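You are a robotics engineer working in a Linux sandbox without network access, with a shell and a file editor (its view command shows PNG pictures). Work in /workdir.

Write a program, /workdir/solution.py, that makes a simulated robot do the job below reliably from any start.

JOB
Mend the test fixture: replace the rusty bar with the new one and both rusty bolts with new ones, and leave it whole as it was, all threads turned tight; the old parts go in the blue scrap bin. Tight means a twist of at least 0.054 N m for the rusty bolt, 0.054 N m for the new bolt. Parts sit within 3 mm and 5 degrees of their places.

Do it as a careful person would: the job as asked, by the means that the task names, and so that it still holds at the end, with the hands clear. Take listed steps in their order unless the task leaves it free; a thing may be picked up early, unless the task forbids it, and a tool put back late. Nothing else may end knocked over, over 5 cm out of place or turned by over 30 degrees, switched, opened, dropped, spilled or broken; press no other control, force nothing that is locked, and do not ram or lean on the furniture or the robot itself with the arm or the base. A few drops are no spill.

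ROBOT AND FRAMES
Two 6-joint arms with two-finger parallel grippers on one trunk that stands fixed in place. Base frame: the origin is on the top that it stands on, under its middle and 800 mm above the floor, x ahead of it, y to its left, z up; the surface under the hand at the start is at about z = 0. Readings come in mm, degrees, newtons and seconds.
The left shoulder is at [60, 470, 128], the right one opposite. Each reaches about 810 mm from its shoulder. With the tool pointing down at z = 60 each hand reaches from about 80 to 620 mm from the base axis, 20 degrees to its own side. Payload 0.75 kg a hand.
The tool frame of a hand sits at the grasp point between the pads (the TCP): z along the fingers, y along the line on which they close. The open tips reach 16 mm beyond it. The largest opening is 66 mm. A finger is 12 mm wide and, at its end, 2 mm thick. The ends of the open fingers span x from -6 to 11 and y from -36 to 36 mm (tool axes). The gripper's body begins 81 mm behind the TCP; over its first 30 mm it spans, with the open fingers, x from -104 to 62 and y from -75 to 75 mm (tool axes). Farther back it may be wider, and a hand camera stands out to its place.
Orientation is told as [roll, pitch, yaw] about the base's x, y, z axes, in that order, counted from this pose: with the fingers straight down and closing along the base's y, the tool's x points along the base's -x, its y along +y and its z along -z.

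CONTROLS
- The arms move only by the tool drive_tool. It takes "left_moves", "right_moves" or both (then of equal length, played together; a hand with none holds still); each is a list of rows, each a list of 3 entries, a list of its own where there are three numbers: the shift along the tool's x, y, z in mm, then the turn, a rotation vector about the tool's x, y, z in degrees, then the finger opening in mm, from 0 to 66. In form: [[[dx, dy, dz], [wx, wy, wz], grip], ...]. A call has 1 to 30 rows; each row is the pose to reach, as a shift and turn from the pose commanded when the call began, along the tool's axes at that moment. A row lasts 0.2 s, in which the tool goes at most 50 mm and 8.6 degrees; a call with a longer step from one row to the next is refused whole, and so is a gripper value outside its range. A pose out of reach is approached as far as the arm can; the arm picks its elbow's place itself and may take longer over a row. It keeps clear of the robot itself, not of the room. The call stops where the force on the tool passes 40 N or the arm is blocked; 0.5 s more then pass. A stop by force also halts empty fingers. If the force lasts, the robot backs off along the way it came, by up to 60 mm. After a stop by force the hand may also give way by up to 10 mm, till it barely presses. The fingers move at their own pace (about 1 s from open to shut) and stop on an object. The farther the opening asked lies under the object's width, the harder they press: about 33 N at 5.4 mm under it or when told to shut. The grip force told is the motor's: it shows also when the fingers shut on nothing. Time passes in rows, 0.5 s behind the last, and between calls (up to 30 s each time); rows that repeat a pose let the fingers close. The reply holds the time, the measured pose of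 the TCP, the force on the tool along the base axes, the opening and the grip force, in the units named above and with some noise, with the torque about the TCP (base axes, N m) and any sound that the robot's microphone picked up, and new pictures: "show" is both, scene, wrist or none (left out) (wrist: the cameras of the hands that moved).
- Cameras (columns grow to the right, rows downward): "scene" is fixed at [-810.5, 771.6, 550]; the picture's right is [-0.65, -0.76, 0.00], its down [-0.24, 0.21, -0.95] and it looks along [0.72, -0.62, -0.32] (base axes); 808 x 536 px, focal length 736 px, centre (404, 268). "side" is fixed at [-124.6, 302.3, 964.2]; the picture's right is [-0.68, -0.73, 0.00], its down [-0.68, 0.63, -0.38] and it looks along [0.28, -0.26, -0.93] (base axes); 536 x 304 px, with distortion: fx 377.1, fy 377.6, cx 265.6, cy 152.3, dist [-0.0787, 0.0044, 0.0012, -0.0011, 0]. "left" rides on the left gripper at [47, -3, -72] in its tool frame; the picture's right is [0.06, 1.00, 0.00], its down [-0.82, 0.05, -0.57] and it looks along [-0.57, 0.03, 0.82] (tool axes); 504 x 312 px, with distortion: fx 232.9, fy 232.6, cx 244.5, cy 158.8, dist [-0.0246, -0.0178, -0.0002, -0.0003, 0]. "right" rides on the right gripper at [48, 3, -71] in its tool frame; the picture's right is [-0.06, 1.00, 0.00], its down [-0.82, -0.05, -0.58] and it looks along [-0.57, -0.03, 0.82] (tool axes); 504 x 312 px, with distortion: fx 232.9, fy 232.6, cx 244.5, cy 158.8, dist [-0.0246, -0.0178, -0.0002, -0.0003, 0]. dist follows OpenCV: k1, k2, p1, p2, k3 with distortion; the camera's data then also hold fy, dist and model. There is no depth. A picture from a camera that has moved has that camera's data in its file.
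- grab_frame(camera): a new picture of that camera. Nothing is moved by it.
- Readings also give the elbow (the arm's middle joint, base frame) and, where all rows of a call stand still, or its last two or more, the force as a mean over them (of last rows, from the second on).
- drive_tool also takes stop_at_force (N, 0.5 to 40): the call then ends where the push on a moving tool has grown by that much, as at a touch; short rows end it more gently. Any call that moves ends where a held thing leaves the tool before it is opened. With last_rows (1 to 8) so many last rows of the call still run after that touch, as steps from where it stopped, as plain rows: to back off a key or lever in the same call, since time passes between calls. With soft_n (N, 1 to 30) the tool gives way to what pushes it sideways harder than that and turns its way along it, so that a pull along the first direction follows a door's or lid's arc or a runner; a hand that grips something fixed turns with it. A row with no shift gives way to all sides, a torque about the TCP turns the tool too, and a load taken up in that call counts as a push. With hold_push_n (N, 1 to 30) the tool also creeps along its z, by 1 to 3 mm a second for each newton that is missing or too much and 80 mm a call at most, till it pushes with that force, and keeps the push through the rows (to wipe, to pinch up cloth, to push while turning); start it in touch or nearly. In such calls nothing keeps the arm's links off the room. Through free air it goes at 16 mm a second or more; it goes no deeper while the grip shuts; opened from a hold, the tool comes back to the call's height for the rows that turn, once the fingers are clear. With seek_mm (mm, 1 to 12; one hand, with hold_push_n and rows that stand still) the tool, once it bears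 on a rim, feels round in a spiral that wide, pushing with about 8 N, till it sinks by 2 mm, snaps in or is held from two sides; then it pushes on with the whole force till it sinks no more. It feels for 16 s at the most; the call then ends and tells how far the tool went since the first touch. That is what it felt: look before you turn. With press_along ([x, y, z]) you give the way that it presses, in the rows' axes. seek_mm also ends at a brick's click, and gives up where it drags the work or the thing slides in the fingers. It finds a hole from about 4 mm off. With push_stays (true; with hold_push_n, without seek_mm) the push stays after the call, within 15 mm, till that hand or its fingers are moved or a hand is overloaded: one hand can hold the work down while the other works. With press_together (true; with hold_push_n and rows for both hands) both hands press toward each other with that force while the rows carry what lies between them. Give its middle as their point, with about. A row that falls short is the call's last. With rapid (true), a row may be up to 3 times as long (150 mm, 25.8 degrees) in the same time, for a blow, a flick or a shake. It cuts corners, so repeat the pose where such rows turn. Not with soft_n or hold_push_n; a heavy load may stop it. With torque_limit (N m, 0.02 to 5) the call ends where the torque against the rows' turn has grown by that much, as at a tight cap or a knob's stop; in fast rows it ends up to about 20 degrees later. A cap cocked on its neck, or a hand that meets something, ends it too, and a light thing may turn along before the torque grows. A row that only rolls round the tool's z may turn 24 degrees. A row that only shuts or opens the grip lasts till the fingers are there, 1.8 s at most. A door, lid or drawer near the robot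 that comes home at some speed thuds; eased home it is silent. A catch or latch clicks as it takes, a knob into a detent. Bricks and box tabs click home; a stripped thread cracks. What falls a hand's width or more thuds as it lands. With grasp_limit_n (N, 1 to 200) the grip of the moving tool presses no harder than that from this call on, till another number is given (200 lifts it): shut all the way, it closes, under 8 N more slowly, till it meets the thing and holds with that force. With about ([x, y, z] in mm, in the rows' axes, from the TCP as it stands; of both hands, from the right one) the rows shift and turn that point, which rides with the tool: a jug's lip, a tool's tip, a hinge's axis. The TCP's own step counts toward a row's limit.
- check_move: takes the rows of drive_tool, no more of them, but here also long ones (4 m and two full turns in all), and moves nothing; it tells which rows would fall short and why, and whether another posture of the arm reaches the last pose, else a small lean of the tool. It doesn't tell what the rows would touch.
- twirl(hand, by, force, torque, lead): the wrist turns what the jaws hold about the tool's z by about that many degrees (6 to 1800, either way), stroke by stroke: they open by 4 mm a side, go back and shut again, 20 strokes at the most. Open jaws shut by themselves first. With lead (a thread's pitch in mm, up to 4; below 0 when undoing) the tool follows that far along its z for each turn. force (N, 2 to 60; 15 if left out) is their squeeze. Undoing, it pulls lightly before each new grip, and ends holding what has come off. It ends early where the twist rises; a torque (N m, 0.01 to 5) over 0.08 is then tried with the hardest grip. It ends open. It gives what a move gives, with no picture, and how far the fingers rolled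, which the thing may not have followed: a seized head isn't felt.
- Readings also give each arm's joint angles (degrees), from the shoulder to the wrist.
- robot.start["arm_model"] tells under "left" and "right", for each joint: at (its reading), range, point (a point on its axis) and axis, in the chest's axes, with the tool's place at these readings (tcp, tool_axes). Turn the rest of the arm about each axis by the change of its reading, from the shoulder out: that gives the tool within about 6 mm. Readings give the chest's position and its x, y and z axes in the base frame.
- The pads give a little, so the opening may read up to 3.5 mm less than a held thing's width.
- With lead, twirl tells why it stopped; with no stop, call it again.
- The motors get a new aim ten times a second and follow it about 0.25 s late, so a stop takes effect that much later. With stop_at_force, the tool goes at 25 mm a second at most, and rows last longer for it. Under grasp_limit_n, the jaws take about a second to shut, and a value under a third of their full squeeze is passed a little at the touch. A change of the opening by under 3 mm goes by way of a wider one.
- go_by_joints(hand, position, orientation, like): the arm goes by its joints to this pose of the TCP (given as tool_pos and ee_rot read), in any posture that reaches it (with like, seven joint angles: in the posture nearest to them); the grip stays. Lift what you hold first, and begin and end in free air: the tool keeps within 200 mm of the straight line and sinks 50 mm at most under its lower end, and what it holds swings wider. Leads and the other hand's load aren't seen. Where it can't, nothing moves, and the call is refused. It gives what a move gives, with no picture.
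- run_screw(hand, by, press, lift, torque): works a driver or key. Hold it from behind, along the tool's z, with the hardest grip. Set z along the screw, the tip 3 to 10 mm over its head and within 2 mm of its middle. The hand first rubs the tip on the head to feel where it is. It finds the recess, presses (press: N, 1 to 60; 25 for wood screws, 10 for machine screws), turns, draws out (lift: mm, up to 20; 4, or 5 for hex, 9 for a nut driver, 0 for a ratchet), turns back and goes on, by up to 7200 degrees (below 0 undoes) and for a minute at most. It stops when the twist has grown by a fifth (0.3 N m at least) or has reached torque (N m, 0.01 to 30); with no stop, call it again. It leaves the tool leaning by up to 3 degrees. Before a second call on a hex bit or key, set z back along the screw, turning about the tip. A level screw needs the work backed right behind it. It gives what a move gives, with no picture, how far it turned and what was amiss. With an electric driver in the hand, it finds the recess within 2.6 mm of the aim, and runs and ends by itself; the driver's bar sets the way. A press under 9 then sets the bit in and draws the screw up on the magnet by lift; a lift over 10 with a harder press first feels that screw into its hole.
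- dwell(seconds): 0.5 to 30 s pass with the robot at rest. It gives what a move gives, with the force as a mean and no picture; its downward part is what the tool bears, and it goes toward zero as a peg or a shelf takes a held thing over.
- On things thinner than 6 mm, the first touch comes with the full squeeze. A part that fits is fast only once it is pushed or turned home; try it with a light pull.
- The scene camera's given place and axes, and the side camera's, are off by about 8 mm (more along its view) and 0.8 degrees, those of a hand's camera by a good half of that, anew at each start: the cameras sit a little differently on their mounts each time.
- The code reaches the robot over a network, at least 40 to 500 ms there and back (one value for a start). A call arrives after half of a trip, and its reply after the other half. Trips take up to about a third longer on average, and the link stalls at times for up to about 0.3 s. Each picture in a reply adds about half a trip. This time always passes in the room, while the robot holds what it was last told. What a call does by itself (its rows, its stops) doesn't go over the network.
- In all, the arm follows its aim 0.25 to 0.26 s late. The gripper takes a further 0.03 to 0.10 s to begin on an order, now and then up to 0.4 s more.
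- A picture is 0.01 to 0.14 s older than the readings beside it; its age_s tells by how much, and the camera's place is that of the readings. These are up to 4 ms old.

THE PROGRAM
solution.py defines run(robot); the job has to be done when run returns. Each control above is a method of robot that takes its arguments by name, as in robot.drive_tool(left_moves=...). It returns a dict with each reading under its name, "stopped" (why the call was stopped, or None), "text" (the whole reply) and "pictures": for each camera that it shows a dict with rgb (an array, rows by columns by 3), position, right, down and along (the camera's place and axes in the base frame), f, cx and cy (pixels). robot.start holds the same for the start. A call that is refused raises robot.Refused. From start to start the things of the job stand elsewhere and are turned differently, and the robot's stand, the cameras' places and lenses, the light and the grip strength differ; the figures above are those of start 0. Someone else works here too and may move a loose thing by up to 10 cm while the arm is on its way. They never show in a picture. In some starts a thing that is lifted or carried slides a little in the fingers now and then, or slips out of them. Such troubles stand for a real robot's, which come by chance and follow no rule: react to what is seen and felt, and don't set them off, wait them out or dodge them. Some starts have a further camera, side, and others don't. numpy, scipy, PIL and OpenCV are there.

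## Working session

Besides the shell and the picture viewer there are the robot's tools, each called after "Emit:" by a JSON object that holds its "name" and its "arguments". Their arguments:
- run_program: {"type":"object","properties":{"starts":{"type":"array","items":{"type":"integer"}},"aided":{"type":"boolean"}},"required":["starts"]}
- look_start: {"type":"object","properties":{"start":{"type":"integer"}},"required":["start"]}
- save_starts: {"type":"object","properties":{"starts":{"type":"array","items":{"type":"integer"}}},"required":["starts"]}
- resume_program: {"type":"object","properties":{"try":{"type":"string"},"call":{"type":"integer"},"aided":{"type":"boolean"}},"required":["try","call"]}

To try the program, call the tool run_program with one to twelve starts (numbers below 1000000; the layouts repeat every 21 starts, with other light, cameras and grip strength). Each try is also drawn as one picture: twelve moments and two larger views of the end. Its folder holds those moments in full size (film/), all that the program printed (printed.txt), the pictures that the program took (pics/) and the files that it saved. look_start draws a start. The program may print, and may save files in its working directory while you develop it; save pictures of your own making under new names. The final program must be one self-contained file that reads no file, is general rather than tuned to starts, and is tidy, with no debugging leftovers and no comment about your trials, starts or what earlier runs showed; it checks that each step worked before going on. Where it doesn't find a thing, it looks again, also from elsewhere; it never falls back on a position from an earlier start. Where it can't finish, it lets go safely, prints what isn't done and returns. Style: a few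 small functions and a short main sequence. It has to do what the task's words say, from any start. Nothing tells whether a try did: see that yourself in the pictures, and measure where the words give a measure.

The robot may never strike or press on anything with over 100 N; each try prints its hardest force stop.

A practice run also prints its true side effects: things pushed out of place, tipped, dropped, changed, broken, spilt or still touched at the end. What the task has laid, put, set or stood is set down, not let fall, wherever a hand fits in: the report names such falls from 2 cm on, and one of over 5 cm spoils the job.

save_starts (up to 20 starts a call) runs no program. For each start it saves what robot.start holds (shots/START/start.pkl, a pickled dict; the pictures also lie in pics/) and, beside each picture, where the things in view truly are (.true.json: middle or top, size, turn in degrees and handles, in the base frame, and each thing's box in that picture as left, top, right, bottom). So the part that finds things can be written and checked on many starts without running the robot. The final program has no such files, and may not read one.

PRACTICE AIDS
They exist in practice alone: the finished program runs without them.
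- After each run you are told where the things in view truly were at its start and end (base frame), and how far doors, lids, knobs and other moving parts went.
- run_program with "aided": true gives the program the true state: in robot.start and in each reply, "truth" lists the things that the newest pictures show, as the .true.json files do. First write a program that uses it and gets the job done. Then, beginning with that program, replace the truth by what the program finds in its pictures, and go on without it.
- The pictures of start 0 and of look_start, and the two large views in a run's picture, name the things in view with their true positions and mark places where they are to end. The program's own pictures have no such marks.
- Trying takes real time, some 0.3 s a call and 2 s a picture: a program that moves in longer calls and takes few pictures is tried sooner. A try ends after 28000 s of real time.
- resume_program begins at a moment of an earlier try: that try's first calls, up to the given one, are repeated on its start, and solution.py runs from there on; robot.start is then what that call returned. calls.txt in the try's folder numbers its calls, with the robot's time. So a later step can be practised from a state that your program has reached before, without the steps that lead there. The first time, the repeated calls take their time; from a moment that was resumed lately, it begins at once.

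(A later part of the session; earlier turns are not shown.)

```bash
cd /workdir && ls && ls runs | tail -30 && cat src/a_geom* src/b_models* src/c_view* src/d_belief*
```

```text
dev
pics
runs
shots
solution.py
src
start0
tmp
022_start18
023_start25
023_start27
023_start33
023_start55
024_start42
024_start43
024_start44
024_start47
024_start49
024_start50
024_start51
024_start53
025_start45
025_start52
025_start56
025_start57
025_start58
025_start59
025_start60
025_start61
025_start62
025_start68
025_start70
025_start76
026_start68
027_start52
027_start57
027_start60
027_start68
import copy
import functools
import itertools
import operator
from types import SimpleNamespace

import cv2
import numpy as np
from scipy.spatial import ConvexHull
from scipy.spatial.transform import Rotation

# ---------------------------------------------------------------- poses

UP = np.array([0.0, 0.0, 1.0])
DOWN_POSE = np.diag([-1.0, 1.0, -1.0])
inv, norm, first = np.linalg.inv, np.linalg.norm, operator.itemgetter(0)


def unit(v):
    return v / norm(v, axis=-1, keepdims=True)


def rot(vector):
    """Rotation matrix of a rotation vector in degrees."""
    return cv2.Rodrigues(np.radians(np.array(vector, float)))[0]


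def rotvec(R):
    return Rotation.from_matrix(R[:3, :3]).as_rotvec(degrees=True)


def pose(p=(0, 0, 0), R=np.eye(3)):
    T = np.eye(4)
    T[:3, :3], T[:3, 3] = R, p
    return T


def flat(x, y, z, yaw):
    return pose((x, y, z), rot((0, 0, yaw)))


def raised(T, height):
    return pose((0, 0, height)) @ T


def facing(yaw, pitch=0):
    """The tool's orientation with its camera looking toward yaw, the fingers leaning that way by pitch."""
    return rot((0, 0, yaw)) @ rot((0, -pitch, 0)) @ DOWN_POSE


def nudge(T, v):
    """T shifted by v[:3] and turned in place by v[3:], both in its parent's axes."""
    return pose(T[:3, 3] + v[:3], rot(v[3:6]) @ T[:3, :3])


def grid(x=(0,), y=(0,), z=(0,), pitch=(0,), yaw=(0,)):
    """Nudges by all these shifts and turns."""
    return np.array(list(itertools.product(x, y, z, (0,), pitch, yaw)), float)


def steps(reach, step):
    return np.linspace(-reach, reach, 2 * round(reach / step) + 1)


def around(reach, yaw=(0,), z=(0,)):
    return grid(steps(reach, 1.5), steps(reach, 1.5), z, yaw=yaw)


def gap(A, B):
    """The nudge that takes B to A."""
    return np.r_[A[:3, 3] - B[:3, 3], rotvec(A[:3, :3] @ B[:3, :3].T)]


def apply(T, X):
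    return np.asarray(X, float) @ T[:3, :3].T + T[:3, 3]


def heading(v):
    return np.degrees(np.arctan2(v[1], v[0]))


def ramp(x, low, high):
    return np.clip((x - low) / (high - low), 0, 1)


def wrap(angle, period=360):
    return (angle + period / 2) % period - period / 2


def angle_between(a, b):
    return np.degrees(np.arccos(np.clip(unit(a) @ unit(b), -1, 1)))


# ---------------------------------------------------------------- shapes

class Solid:
    """A convex piece of a thing; its kind tells how its outline looks."""

    def __init__(self, points, kind):
        self.points, self.kind = np.asarray(points, float), kind
        hull = ConvexHull(self.points)
        self.faces, self.middle = hull.equations, self.points.mean(0)
        self.planes = np.unique(hull.equations.round(6), axis=0)
        face, corner = np.nonzero(hull.neighbors > np.arange(len(self.faces))[:, None])
        self.sides = np.c_[face, hull.neighbors[face, corner]]
        self.ends = self.points[np.c_[hull.simplices[face, (corner + 1) % 3],
                                      hull.simplices[face, (corner + 2) % 3]]]

    def moved(self, T):
        other = copy.copy(self)
        other.points, other.middle, other.ends = (apply(T, X) for X in (self.points, self.middle, self.ends))
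        other.faces, other.planes = self.faces @ inv(T), self.planes @ inv(T)
        return other

    def hit(self, eye, rays):
        """How far along each ray the piece is met; inf where it is missed."""
        slope = rays @ self.planes[:, :3].T
        t = -(self.planes[:, :3] @ eye + self.planes[:, 3]) / np.where(slope == 0, 1e-12, slope)
        near, far = np.where(slope < 0, t, 0).max(1), np.where(slope >= 0, t, np.inf).min(1)
        return np.where(near < far, near, np.inf)

    def rim(self, eye, step):
        """Points on the outline seen from eye, each with its way along and its way out."""
        front = self.faces[:, :3] @ eye + self.faces[:, 3] > 0
        a, b = self.ends[front[self.sides[:, 0]] != front[self.sides[:, 1]]].transpose(1, 0, 2)
        count = np.maximum(1, np.round(norm(np.cross(b - a, unit(a - eye)), axis=1) / step)).astype(int)
        edge = np.repeat(np.arange(len(a)), count)
        share = (np.arange(len(edge)) - (np.cumsum(count) - count)[edge] + 0.5) / count[edge]
        X, along = a[edge] + (b - a)[edge] * share[:, None], unit(b - a)[edge]
        out = unit(np.cross(along, X - eye))
        return X, along, out * np.sign(((X - self.middle) * out).sum(1))[:, None]

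    def depth(self, X):
        """How deep each point lies inside; below zero it is outside."""
        return -(X @ self.planes[:, :3].T + self.planes[:, 3]).max(-1)

    def wire(self):
        """Points along the edges."""
        return np.linspace(self.ends[:, 0], self.ends[:, 1], 7).reshape(-1, 3)


def block(half_x, half_y, z0, z1, kind, x=0, y=0, bevel=0):
    half, middle = np.array([half_x, half_y, (z1 - z0) / 2]), (x, y, (z0 + z1) / 2)
    corners = [middle + (half - cut) * signs for signs in itertools.product((-1, 1), repeat=3) for cut in bevel * (1 - np.eye(3))]
    return Solid(np.unique(corners, axis=0), kind)


def post(radius, z0, z1, kind, x=0, y=0, sides=16):
    a = np.arange(sides) * 2 * np.pi / sides
    return Solid([(x + radius * c, y + radius * s, z) for c, s in zip(np.cos(a), np.sin(a))
                  for z in (z0, z1)], kind)


def prism(xs, profile, kind):
    return Solid([(x, y, z) for x in xs for y, z in profile], kind)
# ---------------------------------------------------------------- the parts, each in its own frame

HOLES = (-28, 28)
SEAT = flat(0, 0, 63, 0)     # the bar's place on the fixture
BAR_HALF = 13                # from the bar's middle to its foot and to the tops of its bosses
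BAR_TOP = 64                 # the height of the seated bar's top between its bosses
PITCH = 1.5                  # of the bolts' thread
HOME, LOOSE = 79.5, 87       # the height of a head's middle with the bolt screwed home, and with it just stuck in
TIP, HEAD = 37.5, 3.5        # from the middle of a bolt's head to its tip and to the head's faces
PAD = np.array([4, 0, 11])   # where the pads bear, in the tool's frame

FIXTURE = [block(45, 85, 0, 16, "plate"), block(22.5, 52, 16, 50, "dark")]
FIXTURE += [block(17, 3.5, 50, 54, "dark", 0, y) for y in (-47, 47)]
FIXTURE += [post(8, 50, 50.1, "insert", 0, y) for y in HOLES]
FIXTURE += [post(2.3, 22.2, 22.3, "socket", x, y, 8) for x in (-32.2, 32.2) for y in (-70.8, 70.8)]
HEAD_TOP = [post(9.81, HEAD - 0.1, HEAD, "steel", sides=6)]
BIN = [block(51.5, 52, 0, 3, "blue", 0, 3), block(50, 1.5, 0, 76, "blue", 0, 56.3), block(51.7, 6.8, 61, 76, "blue", 0, 61.8)]
BIN += [prism(xs, [(-52, 0), (57.8, 0), (-68.6, 34.3), (-58.7, 76), (57.8, 76)], "blue") for xs in ((-51.7, -46), (46, 51.7))]
BIN += [prism((-50, 50), [(-52, 0), (-47, 0), (-68.6, 34.3), (-66, 34.3)], "blue")]
WORK_AREA = block(100, 350, -1, 0, "bench", 120)
TRUNK = [post(48, 0, 105, "trunk"), Solid([*post(26, 105, 106, "").points, *block(60, 90, 500, 501, "", -90).points], "trunk")]
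SURROUNDINGS = TRUNK + [post(78, -50, 190, "shoulder", 60, y) for y in (-470, 470)] + [block(900, 900, -90, -4, "bench")]
SURROUNDINGS += [Solid([(x, y, z) for y in (-130, 500) for x, z in ((228, 0), (393, 265), (450, 0))], "far side")]


def bar_shape(kind):
    return ([block(13, 42, -BAR_HALF, 1, kind, bevel=0.7)] + [post(8, 1, BAR_HALF, kind, 0, y) for y in HOLES]
            + [post(5.5, BAR_HALF, BAR_HALF + 0.1, "socket", 0, y, 12) for y in HOLES])


def bolt_shape(shank, head):
    return [post(5, -TIP, -HEAD, shank), post(9.81, -HEAD, HEAD, head, sides=6)]


def both_fingers(opening, *parts):
    return [Solid((np.array(part) + (0, opening / 2, 0)) * (1, side, 1), "dark") for part in parts for side in (-1, 1)]


def fingers(opening):
    """The fingers as their own hand's camera sees them: the two ends, then the two roots."""
    return both_fingers(
        opening,
        [(9.2, 0, 17), (9.2, 1, 17.2), (-0.6, 0, 16.2), (-0.6, 2, 16), (16.4, 17.8, -20), (16, 3.5, -20),
         (-17.6, 4.6, -30), (-17, 20, -30)],
        [(17, 3.5, -20), (-17.6, 4.6, -30), (22, 22, -22), (22, 60, -30), (-17, 60, -30), (27, 5, -45),
         (27, 60, -45), (-26, 6, -55), (-26, 60, -55), (20, 5, -62), (20, 60, -62)])


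def hand(opening):
    """The room that the whole hand takes up."""
    finger = [(x, y, z) for xs, ys, z in (((-1, 9), (0, 2), 17), ((-27, 26), (0, 36), -62)) for x in xs for y in ys]
    mount = [(x, y, z) for x, z in ((-30, -95), (-104, -100), (-118, -125), (-100, -150), (30, -200)) for y in (-27, 27)]
    return both_fingers(opening, finger) + [block(32, 73, -111, -62, "hand"), block(20, 22, -100, -62, "hand", 42),
                                            Solid(mount, "hand")]
# ---------------------------------------------------------------- pictures

# How the colour changes from inside a kind of piece to outside it (weights of R, G, B).
LOOKS = {"dark": (0.33, 0.33, 0.33), "socket": (0.33, 0.33, 0.33), "insert": (-0.33, -0.33, -0.33),
         "rust": (-2.0, 2.0, 0.0), "brass": (-0.5, -0.7, 1.2), "blue": (0.4, 0.4, -0.8),
         "steel": (0.0, 0.0, 0.0), "thread": (0.0, 0.0, 0.0)}


def told_camera(picture):
    axes = np.array([picture[k] for k in ("right", "down", "along")]).T
    return pose(picture["position"], Rotation.from_matrix(axes).as_matrix())


class View:
    """A picture with its lens; place(change) gives its camera's pose as its owner is corrected."""

    def __init__(self, picture, owner, place):
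        self.rgb, self.owner, self.place = picture["rgb"].astype(np.float32), owner, place
        self.focal = np.array([picture["f"], picture.get("fy", picture["f"])])
        self.centre = np.array([picture["cx"], picture["cy"]])
        self.dist = np.array(picture.get("dist", np.zeros(5)), float)
        self.hide([])

    @property
    def camera(self):
        return self.place(np.zeros(6))

    def pixels(self, X, camera=None):
        camera = self.camera if camera is None else camera
        local = (X - camera[:3, 3]) @ camera[:3, :3]
        xy = local[..., :2] / np.maximum(local[..., 2:], 1.0)
        r2 = np.minimum((xy ** 2).sum(-1, keepdims=True), 2.0)
        return xy * (1 + r2 * (self.dist[0] + r2 * self.dist[1])) * self.focal + self.centre

    def rays(self, pixels):
        xy = seen = (np.asarray(pixels, float) - self.centre) / self.focal
        for _ in range(6):
            r2 = (xy ** 2).sum(-1, keepdims=True)
            xy = seen / (1 + r2 * (self.dist[0] + r2 * self.dist[1]))
        return np.concatenate([xy, np.ones_like(r2)], -1) @ self.camera[:3, :3].T

    def on_level(self, pixels, z):
        rays, eye = self.rays(pixels), self.camera[:3, 3]
        return eye + rays * (z - eye[2]) / np.minimum(rays[..., 2:], -1e-3)

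    def at(self, image, pixels):
        u = np.clip(pixels + 0.5, 0, np.array(self.clear.shape[::-1]) - 1).astype(int)
        return image[u[..., 1], u[..., 0]]

    def mask(self, solids, camera=None, grow=0):
        mask = np.zeros_like(self.clear)
        for solid in solids:
            corners = np.clip(self.pixels(solid.points, camera), -5000, 5000)
            cv2.fillConvexPoly(mask, cv2.convexHull(np.round(corners).astype(np.int32)), 1)
        return cv2.dilate(mask, np.ones((2 * grow + 1,) * 2, np.uint8))

    def hide(self, solids, camera=None):
        """Marks all of the picture as clear but its border and these pieces."""
        self.clear = np.pad(np.ones(np.subtract(self.rgb.shape[:2], 4), np.uint8), 2)
        self.clear &= 1 - self.mask(solids, camera, 3)

    def tint(self, kind):
        return self.tints.get(kind, self.clear)

    def tints(self):
        """How well each pixel has the colour of each kind of piece, from 0 to 1."""
        r, g, b = np.log((cv2.GaussianBlur(self.rgb, (0, 0), 0.7) + 8) / (self.owner.white + 8)).transpose(2, 0, 1)
        red, yellow, light = r - g, g - b, (r + g + b) / 3
        rust = ramp(red, 0.18, 0.36) * ramp(red - 0.6 * yellow, 0, 0.15)
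        brass = ramp(yellow, 0.15, 0.4) * ramp(red - 0.6 * yellow, 0.1, -0.05)
        blue = ramp(-yellow, 0.3, 0.6)
        steel = 1 - np.maximum.reduce([rust, brass, blue])
        return {"rust": rust, "brass": brass, "blue": blue, "steel": steel, "thread": steel * ramp(light, -0.05, -0.3),
                "dark": np.maximum.reduce([ramp(light, -0.9, -1.3) * (1 - blue), rust, brass])}

    def gain(self):
        """How much a step of colour counts at each pixel: more in the shade."""
        return 110 / (cv2.GaussianBlur(self.rgb, (0, 0), 1.5).mean(-1) + 35)

    def slopes(self):
        """Colour slopes: [row, column, colour, (right, down)]."""
        soft = cv2.GaussianBlur(self.rgb, (0, 0), 0.8)
        return np.stack([cv2.Sobel(soft, -1, 1, 0), cv2.Sobel(soft, -1, 0, 1)], -1) * self.gain[..., None, None] / 8


def evenly(normals):
    """Weights for the points of an outline by which each direction counts about the same."""
    return 1 / (np.exp(6 * (normals @ normals.T - 1)).sum(1) + 0.03 * len(normals))


class Outline:
    """The visible outline of a thing's pieces, as a camera placed in the thing's frame sees it."""

    def __init__(self, solids, view, camera, among=()):
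        eye, every = camera[:3, 3], [*solids, *among]
        rims = [solid.rim(eye, 1.25 if solid.kind == "socket" else 2.5) for solid in solids]
        X, along, out = (np.concatenate(part) for part in zip(*rims))
        piece = np.repeat(np.arange(len(solids)), [len(rim[0]) for rim in rims])
        kinds = np.array([solid.kind for solid in every] + ["nothing"])

        def first_hit(offset):
            hits = np.array([solid.hit(eye, X + offset * out - eye) for solid in every])
            return np.where(np.isfinite(hits.min(0)), hits.argmin(0), -1), hits.min(0)

        inside, (outside, how_far), beyond = first_hit(-0.3)[0], first_hit(0.3), first_hit(1.2)[0]
        keep = (inside == piece) & (kinds[outside] != kinds[piece]) & (how_far > 0.97)
        keep &= (kinds[beyond] == kinds[outside]) & np.isin(kinds[piece], list(LOOKS))
        self.view, self.X, self.piece, self.kinds = view, X[keep], piece[keep], kinds[piece[keep]]
        self.u, along, out = (view.pixels((X + 0.1 * way)[keep], camera) for way in (0, along, out))
        across = unit(along - self.u + 1e-9)[:, ::-1] * (1, -1)
        self.normal = across * np.sign(((out - self.u) * across).sum(1))[:, None]
        self.look = np.array([LOOKS[kind] for kind in self.kinds]).reshape(-1, 1, 3)

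    def contrast(self, change):
        """Strength of colour changes [point, place, colour] in the way each point expects them."""
        return np.where(self.look.any(-1), (change * self.look).sum(-1), np.abs(change).max(-1))

    def belongs(self, u):
        """How well the colour just inside the pixels u[point, place] suits each point's piece."""
        inside, tints = u - 2 * self.normal[:, None], np.zeros(u.shape[:2])
        for kind in set(self.kinds):
            tints[self.kinds == kind] = self.view.at(self.view.tint(kind), inside[self.kinds == kind])
        return 0.3 + 0.7 * tints

    def match(self, u):
        """How well each point fits the picture at several places u[point, place], from 0 to 1."""
        slopes = self.view.at(self.view.slopes, u)
        across, along = (self.contrast((slopes * way[:, None, None]).sum(-1))
                         for way in (self.normal, self.normal[:, ::-1] * (1, -1)))
        return np.tanh(np.maximum(across - abs(along), 0) / 7) * self.belongs(u) * self.view.at(self.view.clear, u)

    def snap(self, span):
        """Finds the picture's edge within span pixels of each point. A socket is found as a whole."""
        start, reach = self.u.copy(), np.full((len(self.u), 1), span)
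        offsets = grid(steps(span, 1), steps(span, 1))[:, :2]
        matches = self.match(self.u[:, None] + offsets) * np.exp(-0.15 * (norm(offsets, axis=1) / span) ** 2)
        for piece in set(self.piece[self.kinds == "socket"]):
            start[self.piece == piece] += offsets[matches[self.piece == piece].sum(0).argmax()]
            reach[self.piece == piece] = 1
        s = np.arange(-span - 1.5, span + 1.75, 0.5)
        path = (start[:, None] + self.normal[:, None] * s[:, None]).astype(np.float32)
        colours = cv2.remap(self.view.rgb, path, None, cv2.INTER_LINEAR) if len(path) else np.zeros((0, len(s), 3))
        strength, s, path = self.contrast(colours[:, 4:] - colours[:, :-4]), s[3:-3], path[:, 3:-3]
        before, peak, after = strength[:, :-2], strength[:, 1:-1], strength[:, 2:]
        merit = peak * (peak >= np.maximum(before, after)) * self.belongs(path) * self.view.at(self.view.gain, path)
        best = np.arange(len(path)), (merit * np.exp(-0.5 * (s / reach) ** 2)).argmax(1)
        between = np.clip((before - after) / np.minimum(before - 2 * peak + after, -1e-6), -1, 1)
        self.edge = start + self.normal * (s + 0.25 * between)[best][:, None]
        self.seen = self.view.at(self.view.clear, self.u) * self.view.at(self.view.clear, self.edge) > 0
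        self.weight = self.seen * ramp(merit[best], 4, 20)
        return self

    def misfit(self, camera):
        return ((self.view.pixels(self.X, camera) - self.edge) * self.normal).sum(1) * self.weight
# ---------------------------------------------------------------- estimation

class Body:
    """A thing with its pose: in the room, or in the frame of the arm or the other thing that carries it."""

    def __init__(self, name, solids, T, carrier):
        self.name, self.solids, self.pose, self.carrier = name, solids, T, carrier
        self.hemmed = False    # whether the fingers have found no room beside it
        self.stopover = None   # while it is held: where it must be set down to be taken anew
        self.landing = None    # while it is held: the pose and the carrier that it gets if it drops straight down

    def correct(self, change):
        self.pose = nudge(self.pose, change)

    @property
    def place(self):
        return self.carrier.place @ self.pose if self.carrier else self.pose

    def pieces(self, frame=np.eye(4)):
        T = inv(frame) @ self.place
        return [solid.moved(T) for solid in self.solids]

    def camera(self, view, shift=np.zeros(6), change=np.zeros(6)):
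        """A picture's camera in this thing's frame, were the thing nudged by shift and the arm's joints by change."""
        if self.carrier is view.owner:
            eye = view.owner.mount
        else:
            eye = inv(self.carrier.place) @ view.camera if self.carrier else view.place(change)
        return inv(nudge(self.pose, shift)) @ eye


class Belief:
    """One Gaussian over the errors of all poses and joint readings, six numbers for each member."""

    def __init__(self):
        self.members, self.cov = [], np.zeros((0, 0))

    def add(self, member, spread):
        member.slot = len(self.cov) + np.arange(6)
        self.members.append(member)
        self.cov = np.pad(self.cov, (0, 6))
        return self.loosen(member, spread)

    def reset(self, member, T, carrier=None, spread=0):
        member.pose, member.carrier = T, carrier
        self.cov[member.slot], self.cov[:, member.slot] = 0, 0
        return self.loosen(member, spread)

    def loosen(self, member, spread):
        self.cov[member.slot, member.slot] += np.square(spread) + 1e-6
        return member

    def fit(self, thing, view, solids, among, shifts):
        """Lays the outline of a thing's pieces on a picture's edges, beginning with the best of these nudges of it.

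        Gives the share of the outline that fits, its length in points, and a function that adopts the result."""
        outline = Outline(solids, view, thing.camera(view, shifts.mean(0)), among)
        places = np.stack([view.pixels(outline.X, thing.camera(view, shift)) for shift in shifts], 1)
        shift = shifts[(outline.match(places).sum(0) * (1 - 0.004 * norm(shifts - shifts.mean(0), axis=1))).argmax()]
        slots = np.r_[thing.slot, view.owner.slot]
        root = np.linalg.cholesky(self.cov[np.ix_(slots, slots)])
        z = np.linalg.solve(root, np.r_[shift, np.zeros(6)])

        def camera(z):
            return thing.camera(view, *np.split(root @ z, 2))

        for span in (5, 3, 2, 2):
            outline = Outline(solids, view, camera(z), among).snap(span)
            trust = min(1.0, 60 / max(1, outline.weight.sum())) / (0.2 * span) ** 2
            for _ in range(3):
                misfit = outline.misfit(camera(z))
                J = np.array([outline.misfit(camera(z + 1e-3 * e)) - misfit for e in np.eye(12)]) / 1e-3
                weighted = J * trust / (1 + (misfit * 4 / span) ** 2)
                information = weighted @ J.T + np.eye(12)
                z = z - np.linalg.solve(information, weighted @ misfit + z)

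        def adopt():
            gain = self.cov[:, slots] @ inv(root).T
            self.cov -= gain @ (np.eye(12) - inv(information)) @ gain.T
            for member in self.members:
                member.correct(gain[member.slot] @ z)

        good = (outline.weight > 0.25) & (abs(outline.misfit(camera(z))) < 0.9 * outline.weight)
        counts = evenly(outline.normal) * outline.seen
        return SimpleNamespace(share=counts @ good / (counts.sum() + 0.2), length=outline.seen.sum(), adopt=adopt,
                               pose=nudge(thing.pose, root[:6] @ z), surprise=norm(z))
```

```bash
cd /workdir && cat src/e_arm* src/f_plan*
```

```text
# ---------------------------------------------------------------- the arms

class Miss(Exception):
    """A step has not worked out."""


def check(stop):
    if stop:
        raise Miss(stop)


class Lag:
    """Learns how far each joint trails its command: by an offset of the whole command, by a drift of its own,
    by its sag under load, and by its friction."""

    def __init__(self):
        self.value = np.r_[np.zeros(12), 0, 0.8, 0.45, 0, 0.1, 0, np.ones(6)]
        self.cov = np.diag(np.repeat([3.8, 0.6, 0.01, 0.35, 0.25], [3, 3, 6, 6, 6]) ** 2)

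    @staticmethod
    def terms(T, J, sense):
        lever, load = np.eye(6), J[2] / 8
        lever[:3, 3:] = np.radians(np.cross(np.eye(3), T[:3, 3] - (150, 0, 150)).T)
        friction = [0.09, 0.11, 0.35, 0.13, 0.14, 0.15] + abs(load) * [0, 0.58, 0.1, 0, 0, 0]
        return np.c_[np.linalg.solve(J, lever), np.eye(6), np.diag(load), np.diag(sense * friction)]

    def learn(self, T, J, sense, lag, moved, pace):
        self.cov[6:12, 6:12] += np.eye(6) * (0.03 ** 2 + 1e-5 * abs(moved).sum())
        self.cov[18:, 18:] += np.diag(0.03 ** 2 + 2e-4 * abs(moved))
        used = sense != 0
        H, noise = self.terms(T, J, sense)[used], np.hypot(0.12, 0.02 * np.minimum(pace, 6))[used]
        gain = self.cov @ H.T @ inv(H @ self.cov @ H.T + np.diag(noise ** 2))
        self.value += gain @ np.clip(lag[used] - H @ self.value, -0.8, 0.8)
        self.value[18:] = np.clip(self.value[18:], 0.5, 2)
        self.cov -= gain @ H @ self.cov

    def restart(self, spread):
        """After a stop the command is where the tool is, to within so many mm."""
        self.value[:12], self.cov[:12], self.cov[:, :12] = 0, 0, 0
        self.cov[:6, :6] = np.diag(np.repeat([spread, spread / 5], 3) ** 2)


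class Arm:
    """One arm. It is steered in joint angles, so that each joint's offset and friction can be made up for."""

    JOINTS = [0, 1, 3, 4, 5, 6]

    def __init__(self, robot, side, belief):
        self.robot, self.side, self.belief = robot, side, belief
        self.sign = 1 if side == "left" else -1
        model, chest = robot.start["arm_model"][side], np.array(robot.start["chest position"])
        self.axes, self.points, self.zero, self.limits = (
            np.array(model[key], float)[self.JOINTS] for key in ("axis", "point", "at", "range"))
        self.points += chest
        self.zero_pose = pose(model["tcp"] + chest, Rotation.from_matrix(np.transpose(model["tool_axes"])).as_matrix())
        self.lag, self.offsets, self.white = Lag(), np.array([0, -0.85, 0.8, 0, 0, 0]), None
        belief.add(self, [1.0, 0.5, 0.5, 2.5, 1.3, 3.0])
        self.read(robot.start)
        self.command, self.grip = self.q.copy(), min(66, self.opening)
        self.mount = inv(self.fk(self.q)[0]) @ told_camera(robot.start["pictures"][side])

    def correct(self, change):
        self.offsets = self.offsets + change

    @property
    def place(self):
        return self.fk(self.q + self.offsets)[0]

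    def fk(self, q):
        """The tool's pose at these joint angles, and its Jacobian."""
        T, axes, points = np.eye(4), [], []
        for axis, point, angle in zip(unit(self.axes), self.points, q - self.zero):
            axes.append(T[:3, :3] @ axis)
            points.append(apply(T, point))
            R = rot(axis * angle)
            T = T @ pose(point - R @ point, R)
        T = T @ self.zero_pose
        return T, np.c_[np.radians(np.cross(axes, T[:3, 3] - np.array(points))), axes].T

    def ik(self, target, q):
        """Joint angles near q that give this pose; None where there are none."""
        for _ in range(40):
            T, J = self.fk(q)
            step = np.linalg.solve(J.T @ J + 1e-4 * np.eye(6), J.T @ gap(target, T))
            q = q + step * min(1, 20 / (abs(step).max() + 1e-9))
            if abs(step).max() < 1e-3:
                return wrap(q)

    def read(self, reply):
        """Takes in a reply's readings; the joint angles are made to agree with the tool's pose, which is read finer."""
        self.reply = reply
        position, angles, joints, self.opening, force, torque = (reply[f"{self.side}_{key}"] for key in (
            "tool_pos", "ee_rot", "joint angles", "opening", "contact_force", "torque"))
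        read = pose(position, Rotation.from_euler("xyz", angles, degrees=True).as_matrix() @ DOWN_POSE)
        q = np.array(joints)[self.JOINTS]
        T, J = self.fk(q)
        weighted = J.T * np.repeat([0.06, 0.25], 3)
        self.q = q + np.linalg.solve(weighted @ J + np.eye(6), weighted @ gap(read, T))
        self.force, self.torque = np.array(force), np.array(torque)

    def drive(self, moves, **options):
        """Plays moves of the tool from the pose last commanded. Gives the reason of a stop, or an empty text."""
        rows = [[T[:3, 3].round(3).tolist(), np.round(turn, 3).tolist(), float(self.grip)] for T, turn in moves]
        self.read(self.robot.drive_tool(**{self.side + "_moves": rows}, **options))
        stop = self.reply["stopped"] or "out of reach" * ("out of reach" in self.reply["text"])
        if stop:
            self.command = self.q.copy()
            self.lag.restart(1 if self.reply["stopped"] else 4)
        return stop

    def send(self, path, **options):
        """Commands these joint angles, one set for each row."""
        for part in (path[k:k + 30] for k in range(0, len(path), 30)):
            moves = [inv(self.fk(self.command)[0]) @ self.fk(q)[0] for q in part]
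            stop = self.drive([(T, rotvec(T)) for T in moves], **options)
            if stop:
                return stop
            self.command = np.array(part[-1])
        return ""

    def reach(self, target):
        """Joint angles for a pose that keep away from the joints' ends and the awkward postures, or None."""
        q = self.ik(target, np.array([60.0, 0, 90, 0, 80, 0]))
        if q is not None and (abs(q - self.limits.mean(1)) < np.ptp(self.limits, axis=1) / 2 - 5).all():
            return q if q[1] > -52 and q[2] > 38 and q[4] > 20 and abs(q[3]) < 110 else None

    def line(self, target, speed):
        """Joint angles, one set for each row, that take the tool straight to a pose."""
        start, goal = self.q + self.offsets, self.reach(target)
        goal = self.ik(target, start) if goal is None else goal
        if goal is None:
            raise Miss(f"the {self.side} arm does not reach that far")
        rates = [self.fk(start + (goal - start) * share)[1] @ (goal - start) for share in (0, 0.5, 1)]
        count = np.ceil(max(max(norm(v[:3]) / (0.2 * speed), norm(v[3:]) / 6.5) for v in rates) + 1e-6)
        path = []
        for share in np.arange(1, count + 1) / count:
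            q = start + (goal - start) * share
            point = self.place[:3, 3] * (1 - share) + target[:3, 3] * share
            straight = self.ik(pose(point, self.fk(q)[0][:3, :3]), q)
            path.append(q if straight is None else straight)
        return np.array(path) - self.offsets

    def follow(self, path, learn=True, **options):
        """Moves through these joint angles, leading each joint by its lag, and ends with no strain in the joints."""
        start, turned, sense, rows = self.q, self.q, np.zeros(6), []
        for q in path:
            moving = abs(q - turned) > 0.04
            sense, turned = np.where(moving, np.sign(q - turned), sense), np.where(moving, q, turned)
            rows.append(np.where(sense, q + Lag.terms(*self.fk(q), sense) @ self.lag.value, self.command))
        at_rest = np.where(sense, q + Lag.terms(*self.fk(q), 0 * sense) @ self.lag.value, self.command)
        stop = self.send(rows + rows[-1:] * 2 + [at_rest], **options)
        moved = self.q - start
        self.belief.loosen(self, np.sqrt(abs(moved)) * 0.035 + [0.02, 0.05, 0.05, 0.13, 0.13, 0.13])
        if learn and not stop:
            self.lag.learn(*self.fk(q), sense, rows[-1] - self.q, moved, abs(moved) / len(path))
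        return stop

    def go(self, target, speed=160, learn=True, **options):
        return self.follow(self.line(target, speed), learn, **options)

    def settle(self, target, within=1.0, speed=60, most=np.inf):
        """Goes to a pose and, with the three large joints, makes up for what its position is off, if that is at most so much."""
        stop = self.go(target, speed)
        for _ in range(3):
            miss = gap(target, self.place)[:3]
            stop = stop or "something is in the way" * int(norm(miss) > most)
            if stop or norm(miss / within) < 1:
                break
            stop = self.follow([self.q + np.r_[np.linalg.solve(self.fk(self.q)[1][:3, :3], 0.8 * miss), 0, 0, 0]])
        return stop

    def touch(self, above):
        """Goes to a pose and from there down, step by step, till the fingers rest on something. Gives how far that was."""
        check(self.settle(above, 1.5))
        for _ in range(6):
            sunk = gap(above, self.place)[2]
            check(self.go(raised(above, -sunk - 4), speed=15, learn=False))
            if gap(above, self.place)[2] < sunk + 1.2:
                break
        return gap(above, self.place)[2]

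    def set_grip(self, opening, force=200):
        self.grip = opening
        self.send([self.command], grasp_limit_n=force)
        return self.opening

    def roll(self, angle, **options):
        """Turns the tool about its own axis, once the fingers are where they are told to be."""
        turns = np.linspace(0, angle, int(abs(angle) / 22.5 + 1.999))
        stop = self.drive([(np.eye(4), (0, 0, turn)) for turn in turns], **options)
        if not stop:
            self.command = self.ik(self.fk(self.command)[0] @ flat(0, 0, 0, angle), self.q)
        return stop

    def look(self, hidden=()):
        """Takes a picture, in which the fingers and these pieces in the tool's frame are marked as in the way."""
        q = self.q
        view = View(self.robot.grab_frame(camera=self.side)["pictures"][self.side], self,
                    lambda change: self.fk(q + self.offsets + change)[0] @ self.mount)
        view.hide([*fingers(self.opening), *hidden], self.mount)
        return view

    def calibrate(self, views):
        """Finds where the camera truly sits on the hand, by the open fingers, and how it shows the bench's colour."""
        colours = np.concatenate([view.rgb[view.mask([WORK_AREA]) & view.clear > 0] for view in views])
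        colours = colours[colours[:, 0] > 0.8 * colours[:, 2]]
        self.white = np.median(colours[colours[:, 1] > np.percentile(colours[:, 1], 35)], 0)
        view, parts = copy.copy(views[0]), fingers(66)
        view.rgb, view.clear = np.max([view.rgb for view in views], 0), np.ones_like(view.clear)
        ends = self.belief.add(Body("fingers", parts[:2], np.eye(4), self), [4, 4, 4, 0.5, 0.5, 0.5])
        shifts = grid(steps(13, 1), steps(13, 1), steps(8, 4))
        self.mount = inv(self.belief.fit(ends, view, parts[:2], parts[2:], shifts).pose) @ self.mount
        for view in views:
            view.hide(fingers(66), self.mount)
# ---------------------------------------------------------------- the bench as seen from above

CELL = 1.5
CELLS = np.stack(np.meshgrid(np.arange(-130, 330, CELL), np.arange(-460, 440, CELL)), -1)


def from_above(views, z, evidence, hidden=()):
    """Joins what the pictures tell about each cell at height z; the nearer pictures count more.

    evidence(view, lay) gives that for one picture, where lay(image) lays an image of it out on the cells."""
    X, total, weights = np.dstack([CELLS, np.full(CELLS.shape[:2], z)]), 0, 0.03
    for view in views:
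        pixels = view.pixels(X).astype(np.float32)

        def lay(image):
            return cv2.remap(np.float32(image), pixels, None, cv2.INTER_LINEAR)

        weight = lay(view.clear > view.mask([*TRUNK, *hidden], grow=3)) * (300 / norm(X - view.camera[:3, 3], axis=-1)) ** 5
        total, weights = total + weight * evidence(view, lay), weights + weight
    return np.float32(total / weights)


def stencil(solids, yaw, size=121):
    """The cells that these pieces cover when turned by yaw."""
    covered = np.zeros((size, size), np.uint8)
    for solid in solids:
        corners = (solid.points @ rot((0, 0, yaw)).T)[:, :2] / CELL + size // 2
        cv2.fillConvexPoly(covered, cv2.convexHull(np.round(corners).astype(np.int32)), 1)
    return covered


def peaks(scores, yaws, count, apart):
    """The best places on the bench in a stack of score maps, one map for each yaw."""
    best, found = np.max(scores, 0), []
    for _ in range(count):
        cell = np.unravel_index(best.argmax(), best.shape)
        found.append(flat(*CELLS[cell], 0, yaws[np.argmax([score[cell] for score in scores])]))
        best[norm(CELLS - CELLS[cell], axis=-1) < apart] = -1
    return found


def by_colour(views, layers, yaws, count, hidden=()):
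    """Places where a thing's colours are seen. Each layer is a kind, its height and its pieces."""
    scores = np.zeros((len(yaws), *CELLS.shape[:2]), np.float32)
    for kind, height, solids in layers:
        plan = from_above(views, height, lambda view, lay: 2 * lay(view.tint(kind)) - 1, hidden)
        for score, yaw in zip(scores, yaws):
            inside = stencil(solids, yaw)
            around = cv2.dilate(inside, np.ones((13, 13))) - inside
            score += cv2.filter2D(plan, -1, inside / inside.sum() - around / around.sum())
    return peaks(scores, yaws, count, 40)


def oriented_edges(view, lay):
    """How strong an edge runs through each cell, for twelve ways across it."""
    r, g, b = np.log(lay(view.rgb) + 12).transpose(2, 0, 1)
    image = cv2.GaussianBlur(np.dstack([g, 2.5 * (b - r)]), (0, 0), 0.8)
    dx, dy = cv2.Sobel(image, -1, 1, 0), cv2.Sobel(image, -1, 0, 1)
    strength = np.array([abs(dx * np.cos(a) + dy * np.sin(a)).max(-1) for a in np.radians(np.arange(0, 180, 15, dtype=np.float32))])
    return np.clip((strength - np.roll(strength, 6, 0) * 1.5) / (strength + 0.15), -0.3, 1)


def by_edges(views, solids, rest, yaws, count, hidden):
    """Places where edges are seen all round the outline that these pieces have from above when posed as rest."""
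    edges, scores = from_above(views, rest[2, 3], oriented_edges, hidden), []
    for yaw in yaws:
        covered = cv2.GaussianBlur(np.float32(stencil([solid.moved(rest) for solid in solids], yaw, 61)), (0, 0), 1.2)
        dx, dy = cv2.Sobel(covered, -1, 1, 0), cv2.Sobel(covered, -1, 0, 1)
        rim, way = np.float32(abs(covered - 0.5) < 0.25), np.round(np.degrees(np.arctan2(dy, dx)) / 15) % 12
        rim[rim > 0] = evenly(unit(np.c_[dx[rim > 0], dy[rim > 0]]))
        scores.append(sum(cv2.filter2D(edges[k], -1, rim * (way == k)) for k in range(12)) / rim.sum())
    return [T @ rest for T in peaks(scores, yaws, count, 20)]


def nearest(views, place, count):
    """The nearest of the pictures that have this place in clear view."""
    views = sorted(views, key=lambda view: (-int(view.at(view.clear, view.pixels(place[:3, 3]))), norm(gap(view.camera, place)[:3])))
    return views[:count]


def support(views, solids, among, guess):
    """How well all pictures together show these pieces near a guess of their pose, and where they show them best."""
    shifts = grid(steps(6, 1.5), steps(6, 1.5), steps(2, 2))[:, :3]
    pieces, total, length = [solid.moved(guess) for solid in solids], 0, 3
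    for view in nearest(views, guess, 6):
        outline = Outline(pieces, view, view.camera, among)
        weights = evenly(outline.normal) * (300 / norm(gap(view.camera, guess)[:3])) ** 3
        total += weights @ outline.match(view.pixels(outline.X[:, None] + shifts))
        length += weights @ view.at(view.clear, outline.u)
    return total.max() / length, pose(shifts[total.argmax()] * (1, 1, 0)) @ guess
```

```bash
cd /workdir && cat src/g_bench* src/g_find*
```

```text
# ---------------------------------------------------------------- the bench and what is on it

CARRY_HEIGHT = 160
MOST_STRAIN = 900
LEVEL = np.array([1, 1, 0, 0, 0, 1])
UNKNOWN = pose((0, 0, -1000))


def known(thing):
    return thing.place[2, 3] > UNKNOWN[2, 3] / 2


def looking_at(arm, point, R, distance, aside=0):
    """The tool's pose, turned as R, that shows a point from that far: between open fingers, or beside shut ones."""
    way = (rot((0, -12 if aside else -24, 0)) @ rot((aside, 0, 0)))[:, 2]
    return pose(point - R @ (arm.mount[:3, 3] + distance * way), R)


def crowding(poses, opening, obstacles):
    """A cost for how near the hand comes to these pieces at these poses."""
    parts, cost = hand(opening), 0
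    wire = np.concatenate([part.wire() for part in parts])
    for T, obstacle in itertools.product(poses, obstacles):
        corners = apply(inv(T), obstacle.points)
        depth = max(obstacle.depth(apply(T, wire)).max(), *(part.depth(corners).max() for part in parts))
        cost += max(0, depth + 10) ** 3 / (50 if obstacle.kind == "far side" else 10)
    return cost


class Bench:
    def __init__(self, robot):
        self.belief, self.things, self.views, self.surveys = Belief(), [], [], 0
        self.blanks, self.shunned = [], []   # places where a thing was sought in vain; poses at which a step failed
        self.arms = self.left, self.right = [Arm(robot, side, self.belief) for side in ("left", "right")]
        self.busy = self.right               # the arm that is over the middle of the bench
        self.finger = 17                     # how far the right fingertips reach beyond the tool's point, as last felt
        self.fixture = self.add("test fixture", FIXTURE, np.eye(4))
        self.bin = self.add("scrap bin", BIN)
        self.old_bar = self.add("rusty bar", bar_shape("rust"), SEAT, self.fixture)
        self.new_bar = self.add("new bar", bar_shape("brass"))
        self.old_bolts = [self.add("rusty bolt", bolt_shape("rust", "rust"), flat(0, y, HOME, 0), self.fixture) for y in HOLES]
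        self.new_bolts = [self.add("new bolt", bolt_shape("thread", "steel")) for _ in HOLES]

    def add(self, name, solids, T=UNKNOWN, carrier=None):
        self.things.append(self.belief.add(Body(name, solids, T, carrier), 0))
        return self.things[-1]

    def load(self, carrier):
        return [thing for thing in self.things if thing.carrier is carrier]

    @property
    def missing(self):
        return [thing for thing in self.load(None) if not known(thing)]

    def lose(self, thing, why):
        """Gives a step up, and with it what is known of a thing's place."""
        self.blanks.append(thing.place)
        self.belief.reset(thing, UNKNOWN)
        raise Miss(why)

    @property
    def bars(self):
        """The bar that is on the fixture, if any."""
        return [thing for thing in self.load(self.fixture) if "bar" in thing.name]

    def strain(self, arm, T, opening, but=None):
        """A cost for having the tool at this pose: for the arm's posture and for what the hand comes near."""
        q, above = arm.reach(T), arm.reach(raised(T, max(0, CARRY_HEIGHT - T[2, 3])))
        if q is None or above is None:
            return np.inf
        obstacles = SURROUNDINGS + [piece for thing in self.things if thing is not but and thing.carrier not in self.arms
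                                    for piece in thing.pieces() if piece.kind not in ("socket", "insert")]
        failures = sum(norm(gap(T, place) / (30, 30, 60, 20, 20, 20)) < 1 for other, place in self.shunned if other is arm)
        posture = 0.2 * abs(q[5]) + 0.3 * abs(q[3]) + max(0, 70 - q[2]) + 4 * max(0, 52 - above[2])
        return crowding([T], opening, obstacles) + posture + 100 * failures

    def travel(self, arm, target):
        """Brings an arm to a pose by way of the carrying height, round the trunk, with the other arm out of its way."""
        if self.busy not in (None, arm):
            self.park(self.busy)
        self.busy, way = arm, gap(target, arm.place)
        far = norm(way[:2]) > 30 or norm(way[3:]) > 40
        lifts = [raised(T, CARRY_HEIGHT - T[2, 3]) for T in (arm.place, target) if far and T[2, 3] < CARRY_HEIGHT - 5]
        for goal in lifts + [target]:
            if crowding([arm.fk(q + arm.offsets)[0] for q in arm.line(goal, 160)[1:-1]], arm.grip, TRUNK) > 10:
                for T in (arm.place, goal):
                    check(arm.go(pose((max(0, 130 - T[0, 3]), 0, 0)) @ T))
            check(arm.go(goal))

    def park(self, arm):
        self.travel(arm, pose((160, 320 * arm.sign, 230), facing(0)))
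        self.busy = None

    def view(self, arm, point, turns, distance, *poses):
        """Takes a picture of a point with the tool turned in one of these ways, else at one of these poses."""
        arm.grip = 0 if self.load(arm) else 66
        options = [looking_at(arm, point, R, distance, aside) for R in turns for aside in ((0,) if arm.grip else (-27, 27))]
        cost, T = min(((self.strain(arm, T, arm.grip) + 25 * k, T) for k, T in enumerate([*options, *poses])), key=first)
        if cost > MOST_STRAIN:
            raise Miss("there is no room for a look")
        self.travel(arm, T)
        return arm.look()

    def fit(self, thing, view, shifts, together=(), only=None):
        """Fits a thing, or only some pieces of it, to a picture, together with these things on it.

        All other things just hide parts of it."""
        own = [thing, *together]
        near = [other for other in self.things if other not in own and norm(gap(other.place, thing.place)[:3]) < 220]
        solids, among = ([piece for other in group for piece in other.pieces(thing.place)] for group in (own, near))
        return self.belief.fit(thing, view, only or solids, among, shifts)

    def measure(self, thing, view, spread, shifts, least=0.45, only=None):
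        """Corrects a thing's pose from a picture. False if it isn't seen near where it was thought to be."""
        fit = self.fit(self.belief.loosen(thing, spread), view, shifts, only=only)
        if fit.share > least:
            fit.adopt()
        return fit.share > least
# ---------------------------------------------------------------- finding things

STANDING = flat(0, 0, TIP, 0)
LYING = pose((0, 0, 8.5), rot((0, -84, 0)) @ rot((0, 0, 30)))


def upright(place):
    return place[2, 2] > 0.8


def likely_places(thing, views, hidden):
    """Guesses of a loose thing's pose from the plan of the bench."""
    kind = thing.solids[0].kind
    if "bin" in thing.name:
        return [T @ flat(0, 0, 0, yaw) for middle in (0, 90)
                for T in by_colour(views, [(kind, 60, BIN)], middle + steps(45, 5), 1) for yaw in (0, 180)]
    if "bar" in thing.name:
        return [T @ pose((0, 0, floor + BAR_HALF + lift), rot((0, roll, 0))) for floor, masks in ((0, hidden), (50, ()))
                for T in by_colour(views, [(kind, floor + 18, thing.solids[:1])], steps(90, 10), 2, masks)
                for lift, roll in ((0, 0), (4, 0), (8, 0), (5, -22), (5, 22))]
    return [T for rest, yaws in ((STANDING, (0, 30)), (LYING, np.arange(0, 360, 15))) for floor, count in ((0, 8), (8, 5))
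            for T in by_edges(views, thing.solids, raised(rest, floor), yaws, count, hidden)]


def freedom(thing):
    """How far a loose thing's pose may be from a guess of it."""
    if "bin" in thing.name:
        return 4 * LEVEL
    if "bar" in thing.name:
        return np.array([2, 2, 1.5, 2.5, 2.5, 3])
    return np.array([2, 2, 1, 0.2, 0.2, 8] if upright(thing.place) else [2, 2, 1, 6, 6, 6])


def locate(bench, thing):
    """Finds a loose thing in the pictures of the last survey, among the things whose places are known."""
    hidden = [piece for other in bench.things if known(other) and other.carrier not in bench.arms for piece in other.pieces()]

    def judged(guess):
        score, place = support(bench.views, thing.solids, hidden, guess)
        blanks = sum(norm(place[:3, 3] - blank[:3, 3]) < 15 and place[:3, 2] @ blank[:3, 2] > 0.8 for blank in bench.blanks)
        tilt = angle_between(place[:3, 2], UP)
        return score - 0.2 * ramp(place[0, 3], 240, 300) - 0.15 * blanks - 0.04 * ramp(tilt, 0, 25), place

    best = max(map(judged, likely_places(thing, bench.views, hidden)), key=first)
    if "bar" in thing.name:
        turns = [(0, 0, 5), (6, 0, 0), (0, 9, 0), (0, 0, 2.5), (6, 0, 0), (0, 5, 0), (3, 0, 0)]
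    else:
        turns = [best[1][2, :3] * angle for angle in ((15, 7) if "bolt" in thing.name else (3,))]
    for turn in turns:
        options = [judged(best[1] @ pose(R=rot(np.multiply(turn, way)))) for way in (-1, 1)]
        best = max([best, *options], key=first)
    thing.pose = best[1]
    bench.belief.reset(thing, thing.pose, None, freedom(thing))


def find_fixture(bench, views):
    """Finds the fixture in one arm's pictures, which also tells how far that arm's readings are off."""
    fixture, fits = bench.fixture, []
    layers = [("dark", 50, FIXTURE[1:2])] + [(bar.solids[0].kind, 70, bar.solids[:1]) for bar in bench.bars]
    for view in views[-2:]:
        for T in by_colour([view], layers, np.arange(-90, 90, 6), 2):
            shift = np.r_[gap(T, fixture.pose)[:5] * (1, 1, 0, 0, 0), wrap(heading(T[:3, 0]) - heading(fixture.pose[:3, 0]), 180)]
            fits.append((bench.fit(fixture, view, shift + around(12, steps(6, 3)), bench.bars), view))
    fit, best_view = max(fits, key=lambda pair: pair[0].share * min(pair[0].length, 150) * (pair[0].pose[0, 3] < 240))
    if fit.share < 0.5:
        raise Miss("the fixture is not to be seen")
    fit.adopt()
    for view in views[::-1]:
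        fit = bench.fit(fixture, view, around(3), bench.bars)
        if view is not best_view and fit.share > 0.5:
            fit.adopt()


def survey(bench):
    """Looks the bench over with each hand, from other places each time, and finds the fixture and all that is missing."""
    x, z = ((130, 230), (170, 210), (115, 260))[bench.surveys % 3]
    bench.surveys += 1
    bench.belief.loosen(bench.fixture, [100, 100, 0, 0, 0, 30])
    bench.views = []
    for arm in bench.arms:
        held = [piece for thing in bench.load(arm) for piece in thing.pieces(arm.place)]
        arm.grip = 0 if held else 66
        for y in (350, 280, 210, 140, 70):
            bench.travel(arm, pose((x, y * arm.sign, z), facing(-90 * arm.sign)))
            bench.views.append(arm.look(held))
        if arm.white is None:
            arm.calibrate(bench.views[-5:])
        if not held:
            find_fixture(bench, bench.views[-5:])
    for thing in bench.missing:
        locate(bench, thing)


def measure_fixture(bench, view, together):
    """Corrects the fixture's pose from a picture that shows enough of it; it may have been pushed since it was seen."""
    for spread, shifts in ((0.7, around(3, z=(-3, 0, 3))), (8, around(13.5, steps(6, 3)))):
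        fit = bench.fit(bench.belief.loosen(bench.fixture, spread * LEVEL), view, shifts, together)
        if fit.length < 14:
            return None
        if fit.share > 0.5 and (fit.surprise < 5 or spread > 1):
            return fit.adopt()
    raise Miss("the fixture is not where it was")


def inspect(bench, arm, together):
    """Looks along the fixture and measures it. Gives the picture."""
    turns = [facing(-90 * arm.sign, pitch) for pitch in (0, 20, 35)]
    view = bench.view(arm, apply(bench.fixture.place, (0, 0, 50)), turns, 215)
    measure_fixture(bench, view, together)
    return view
```

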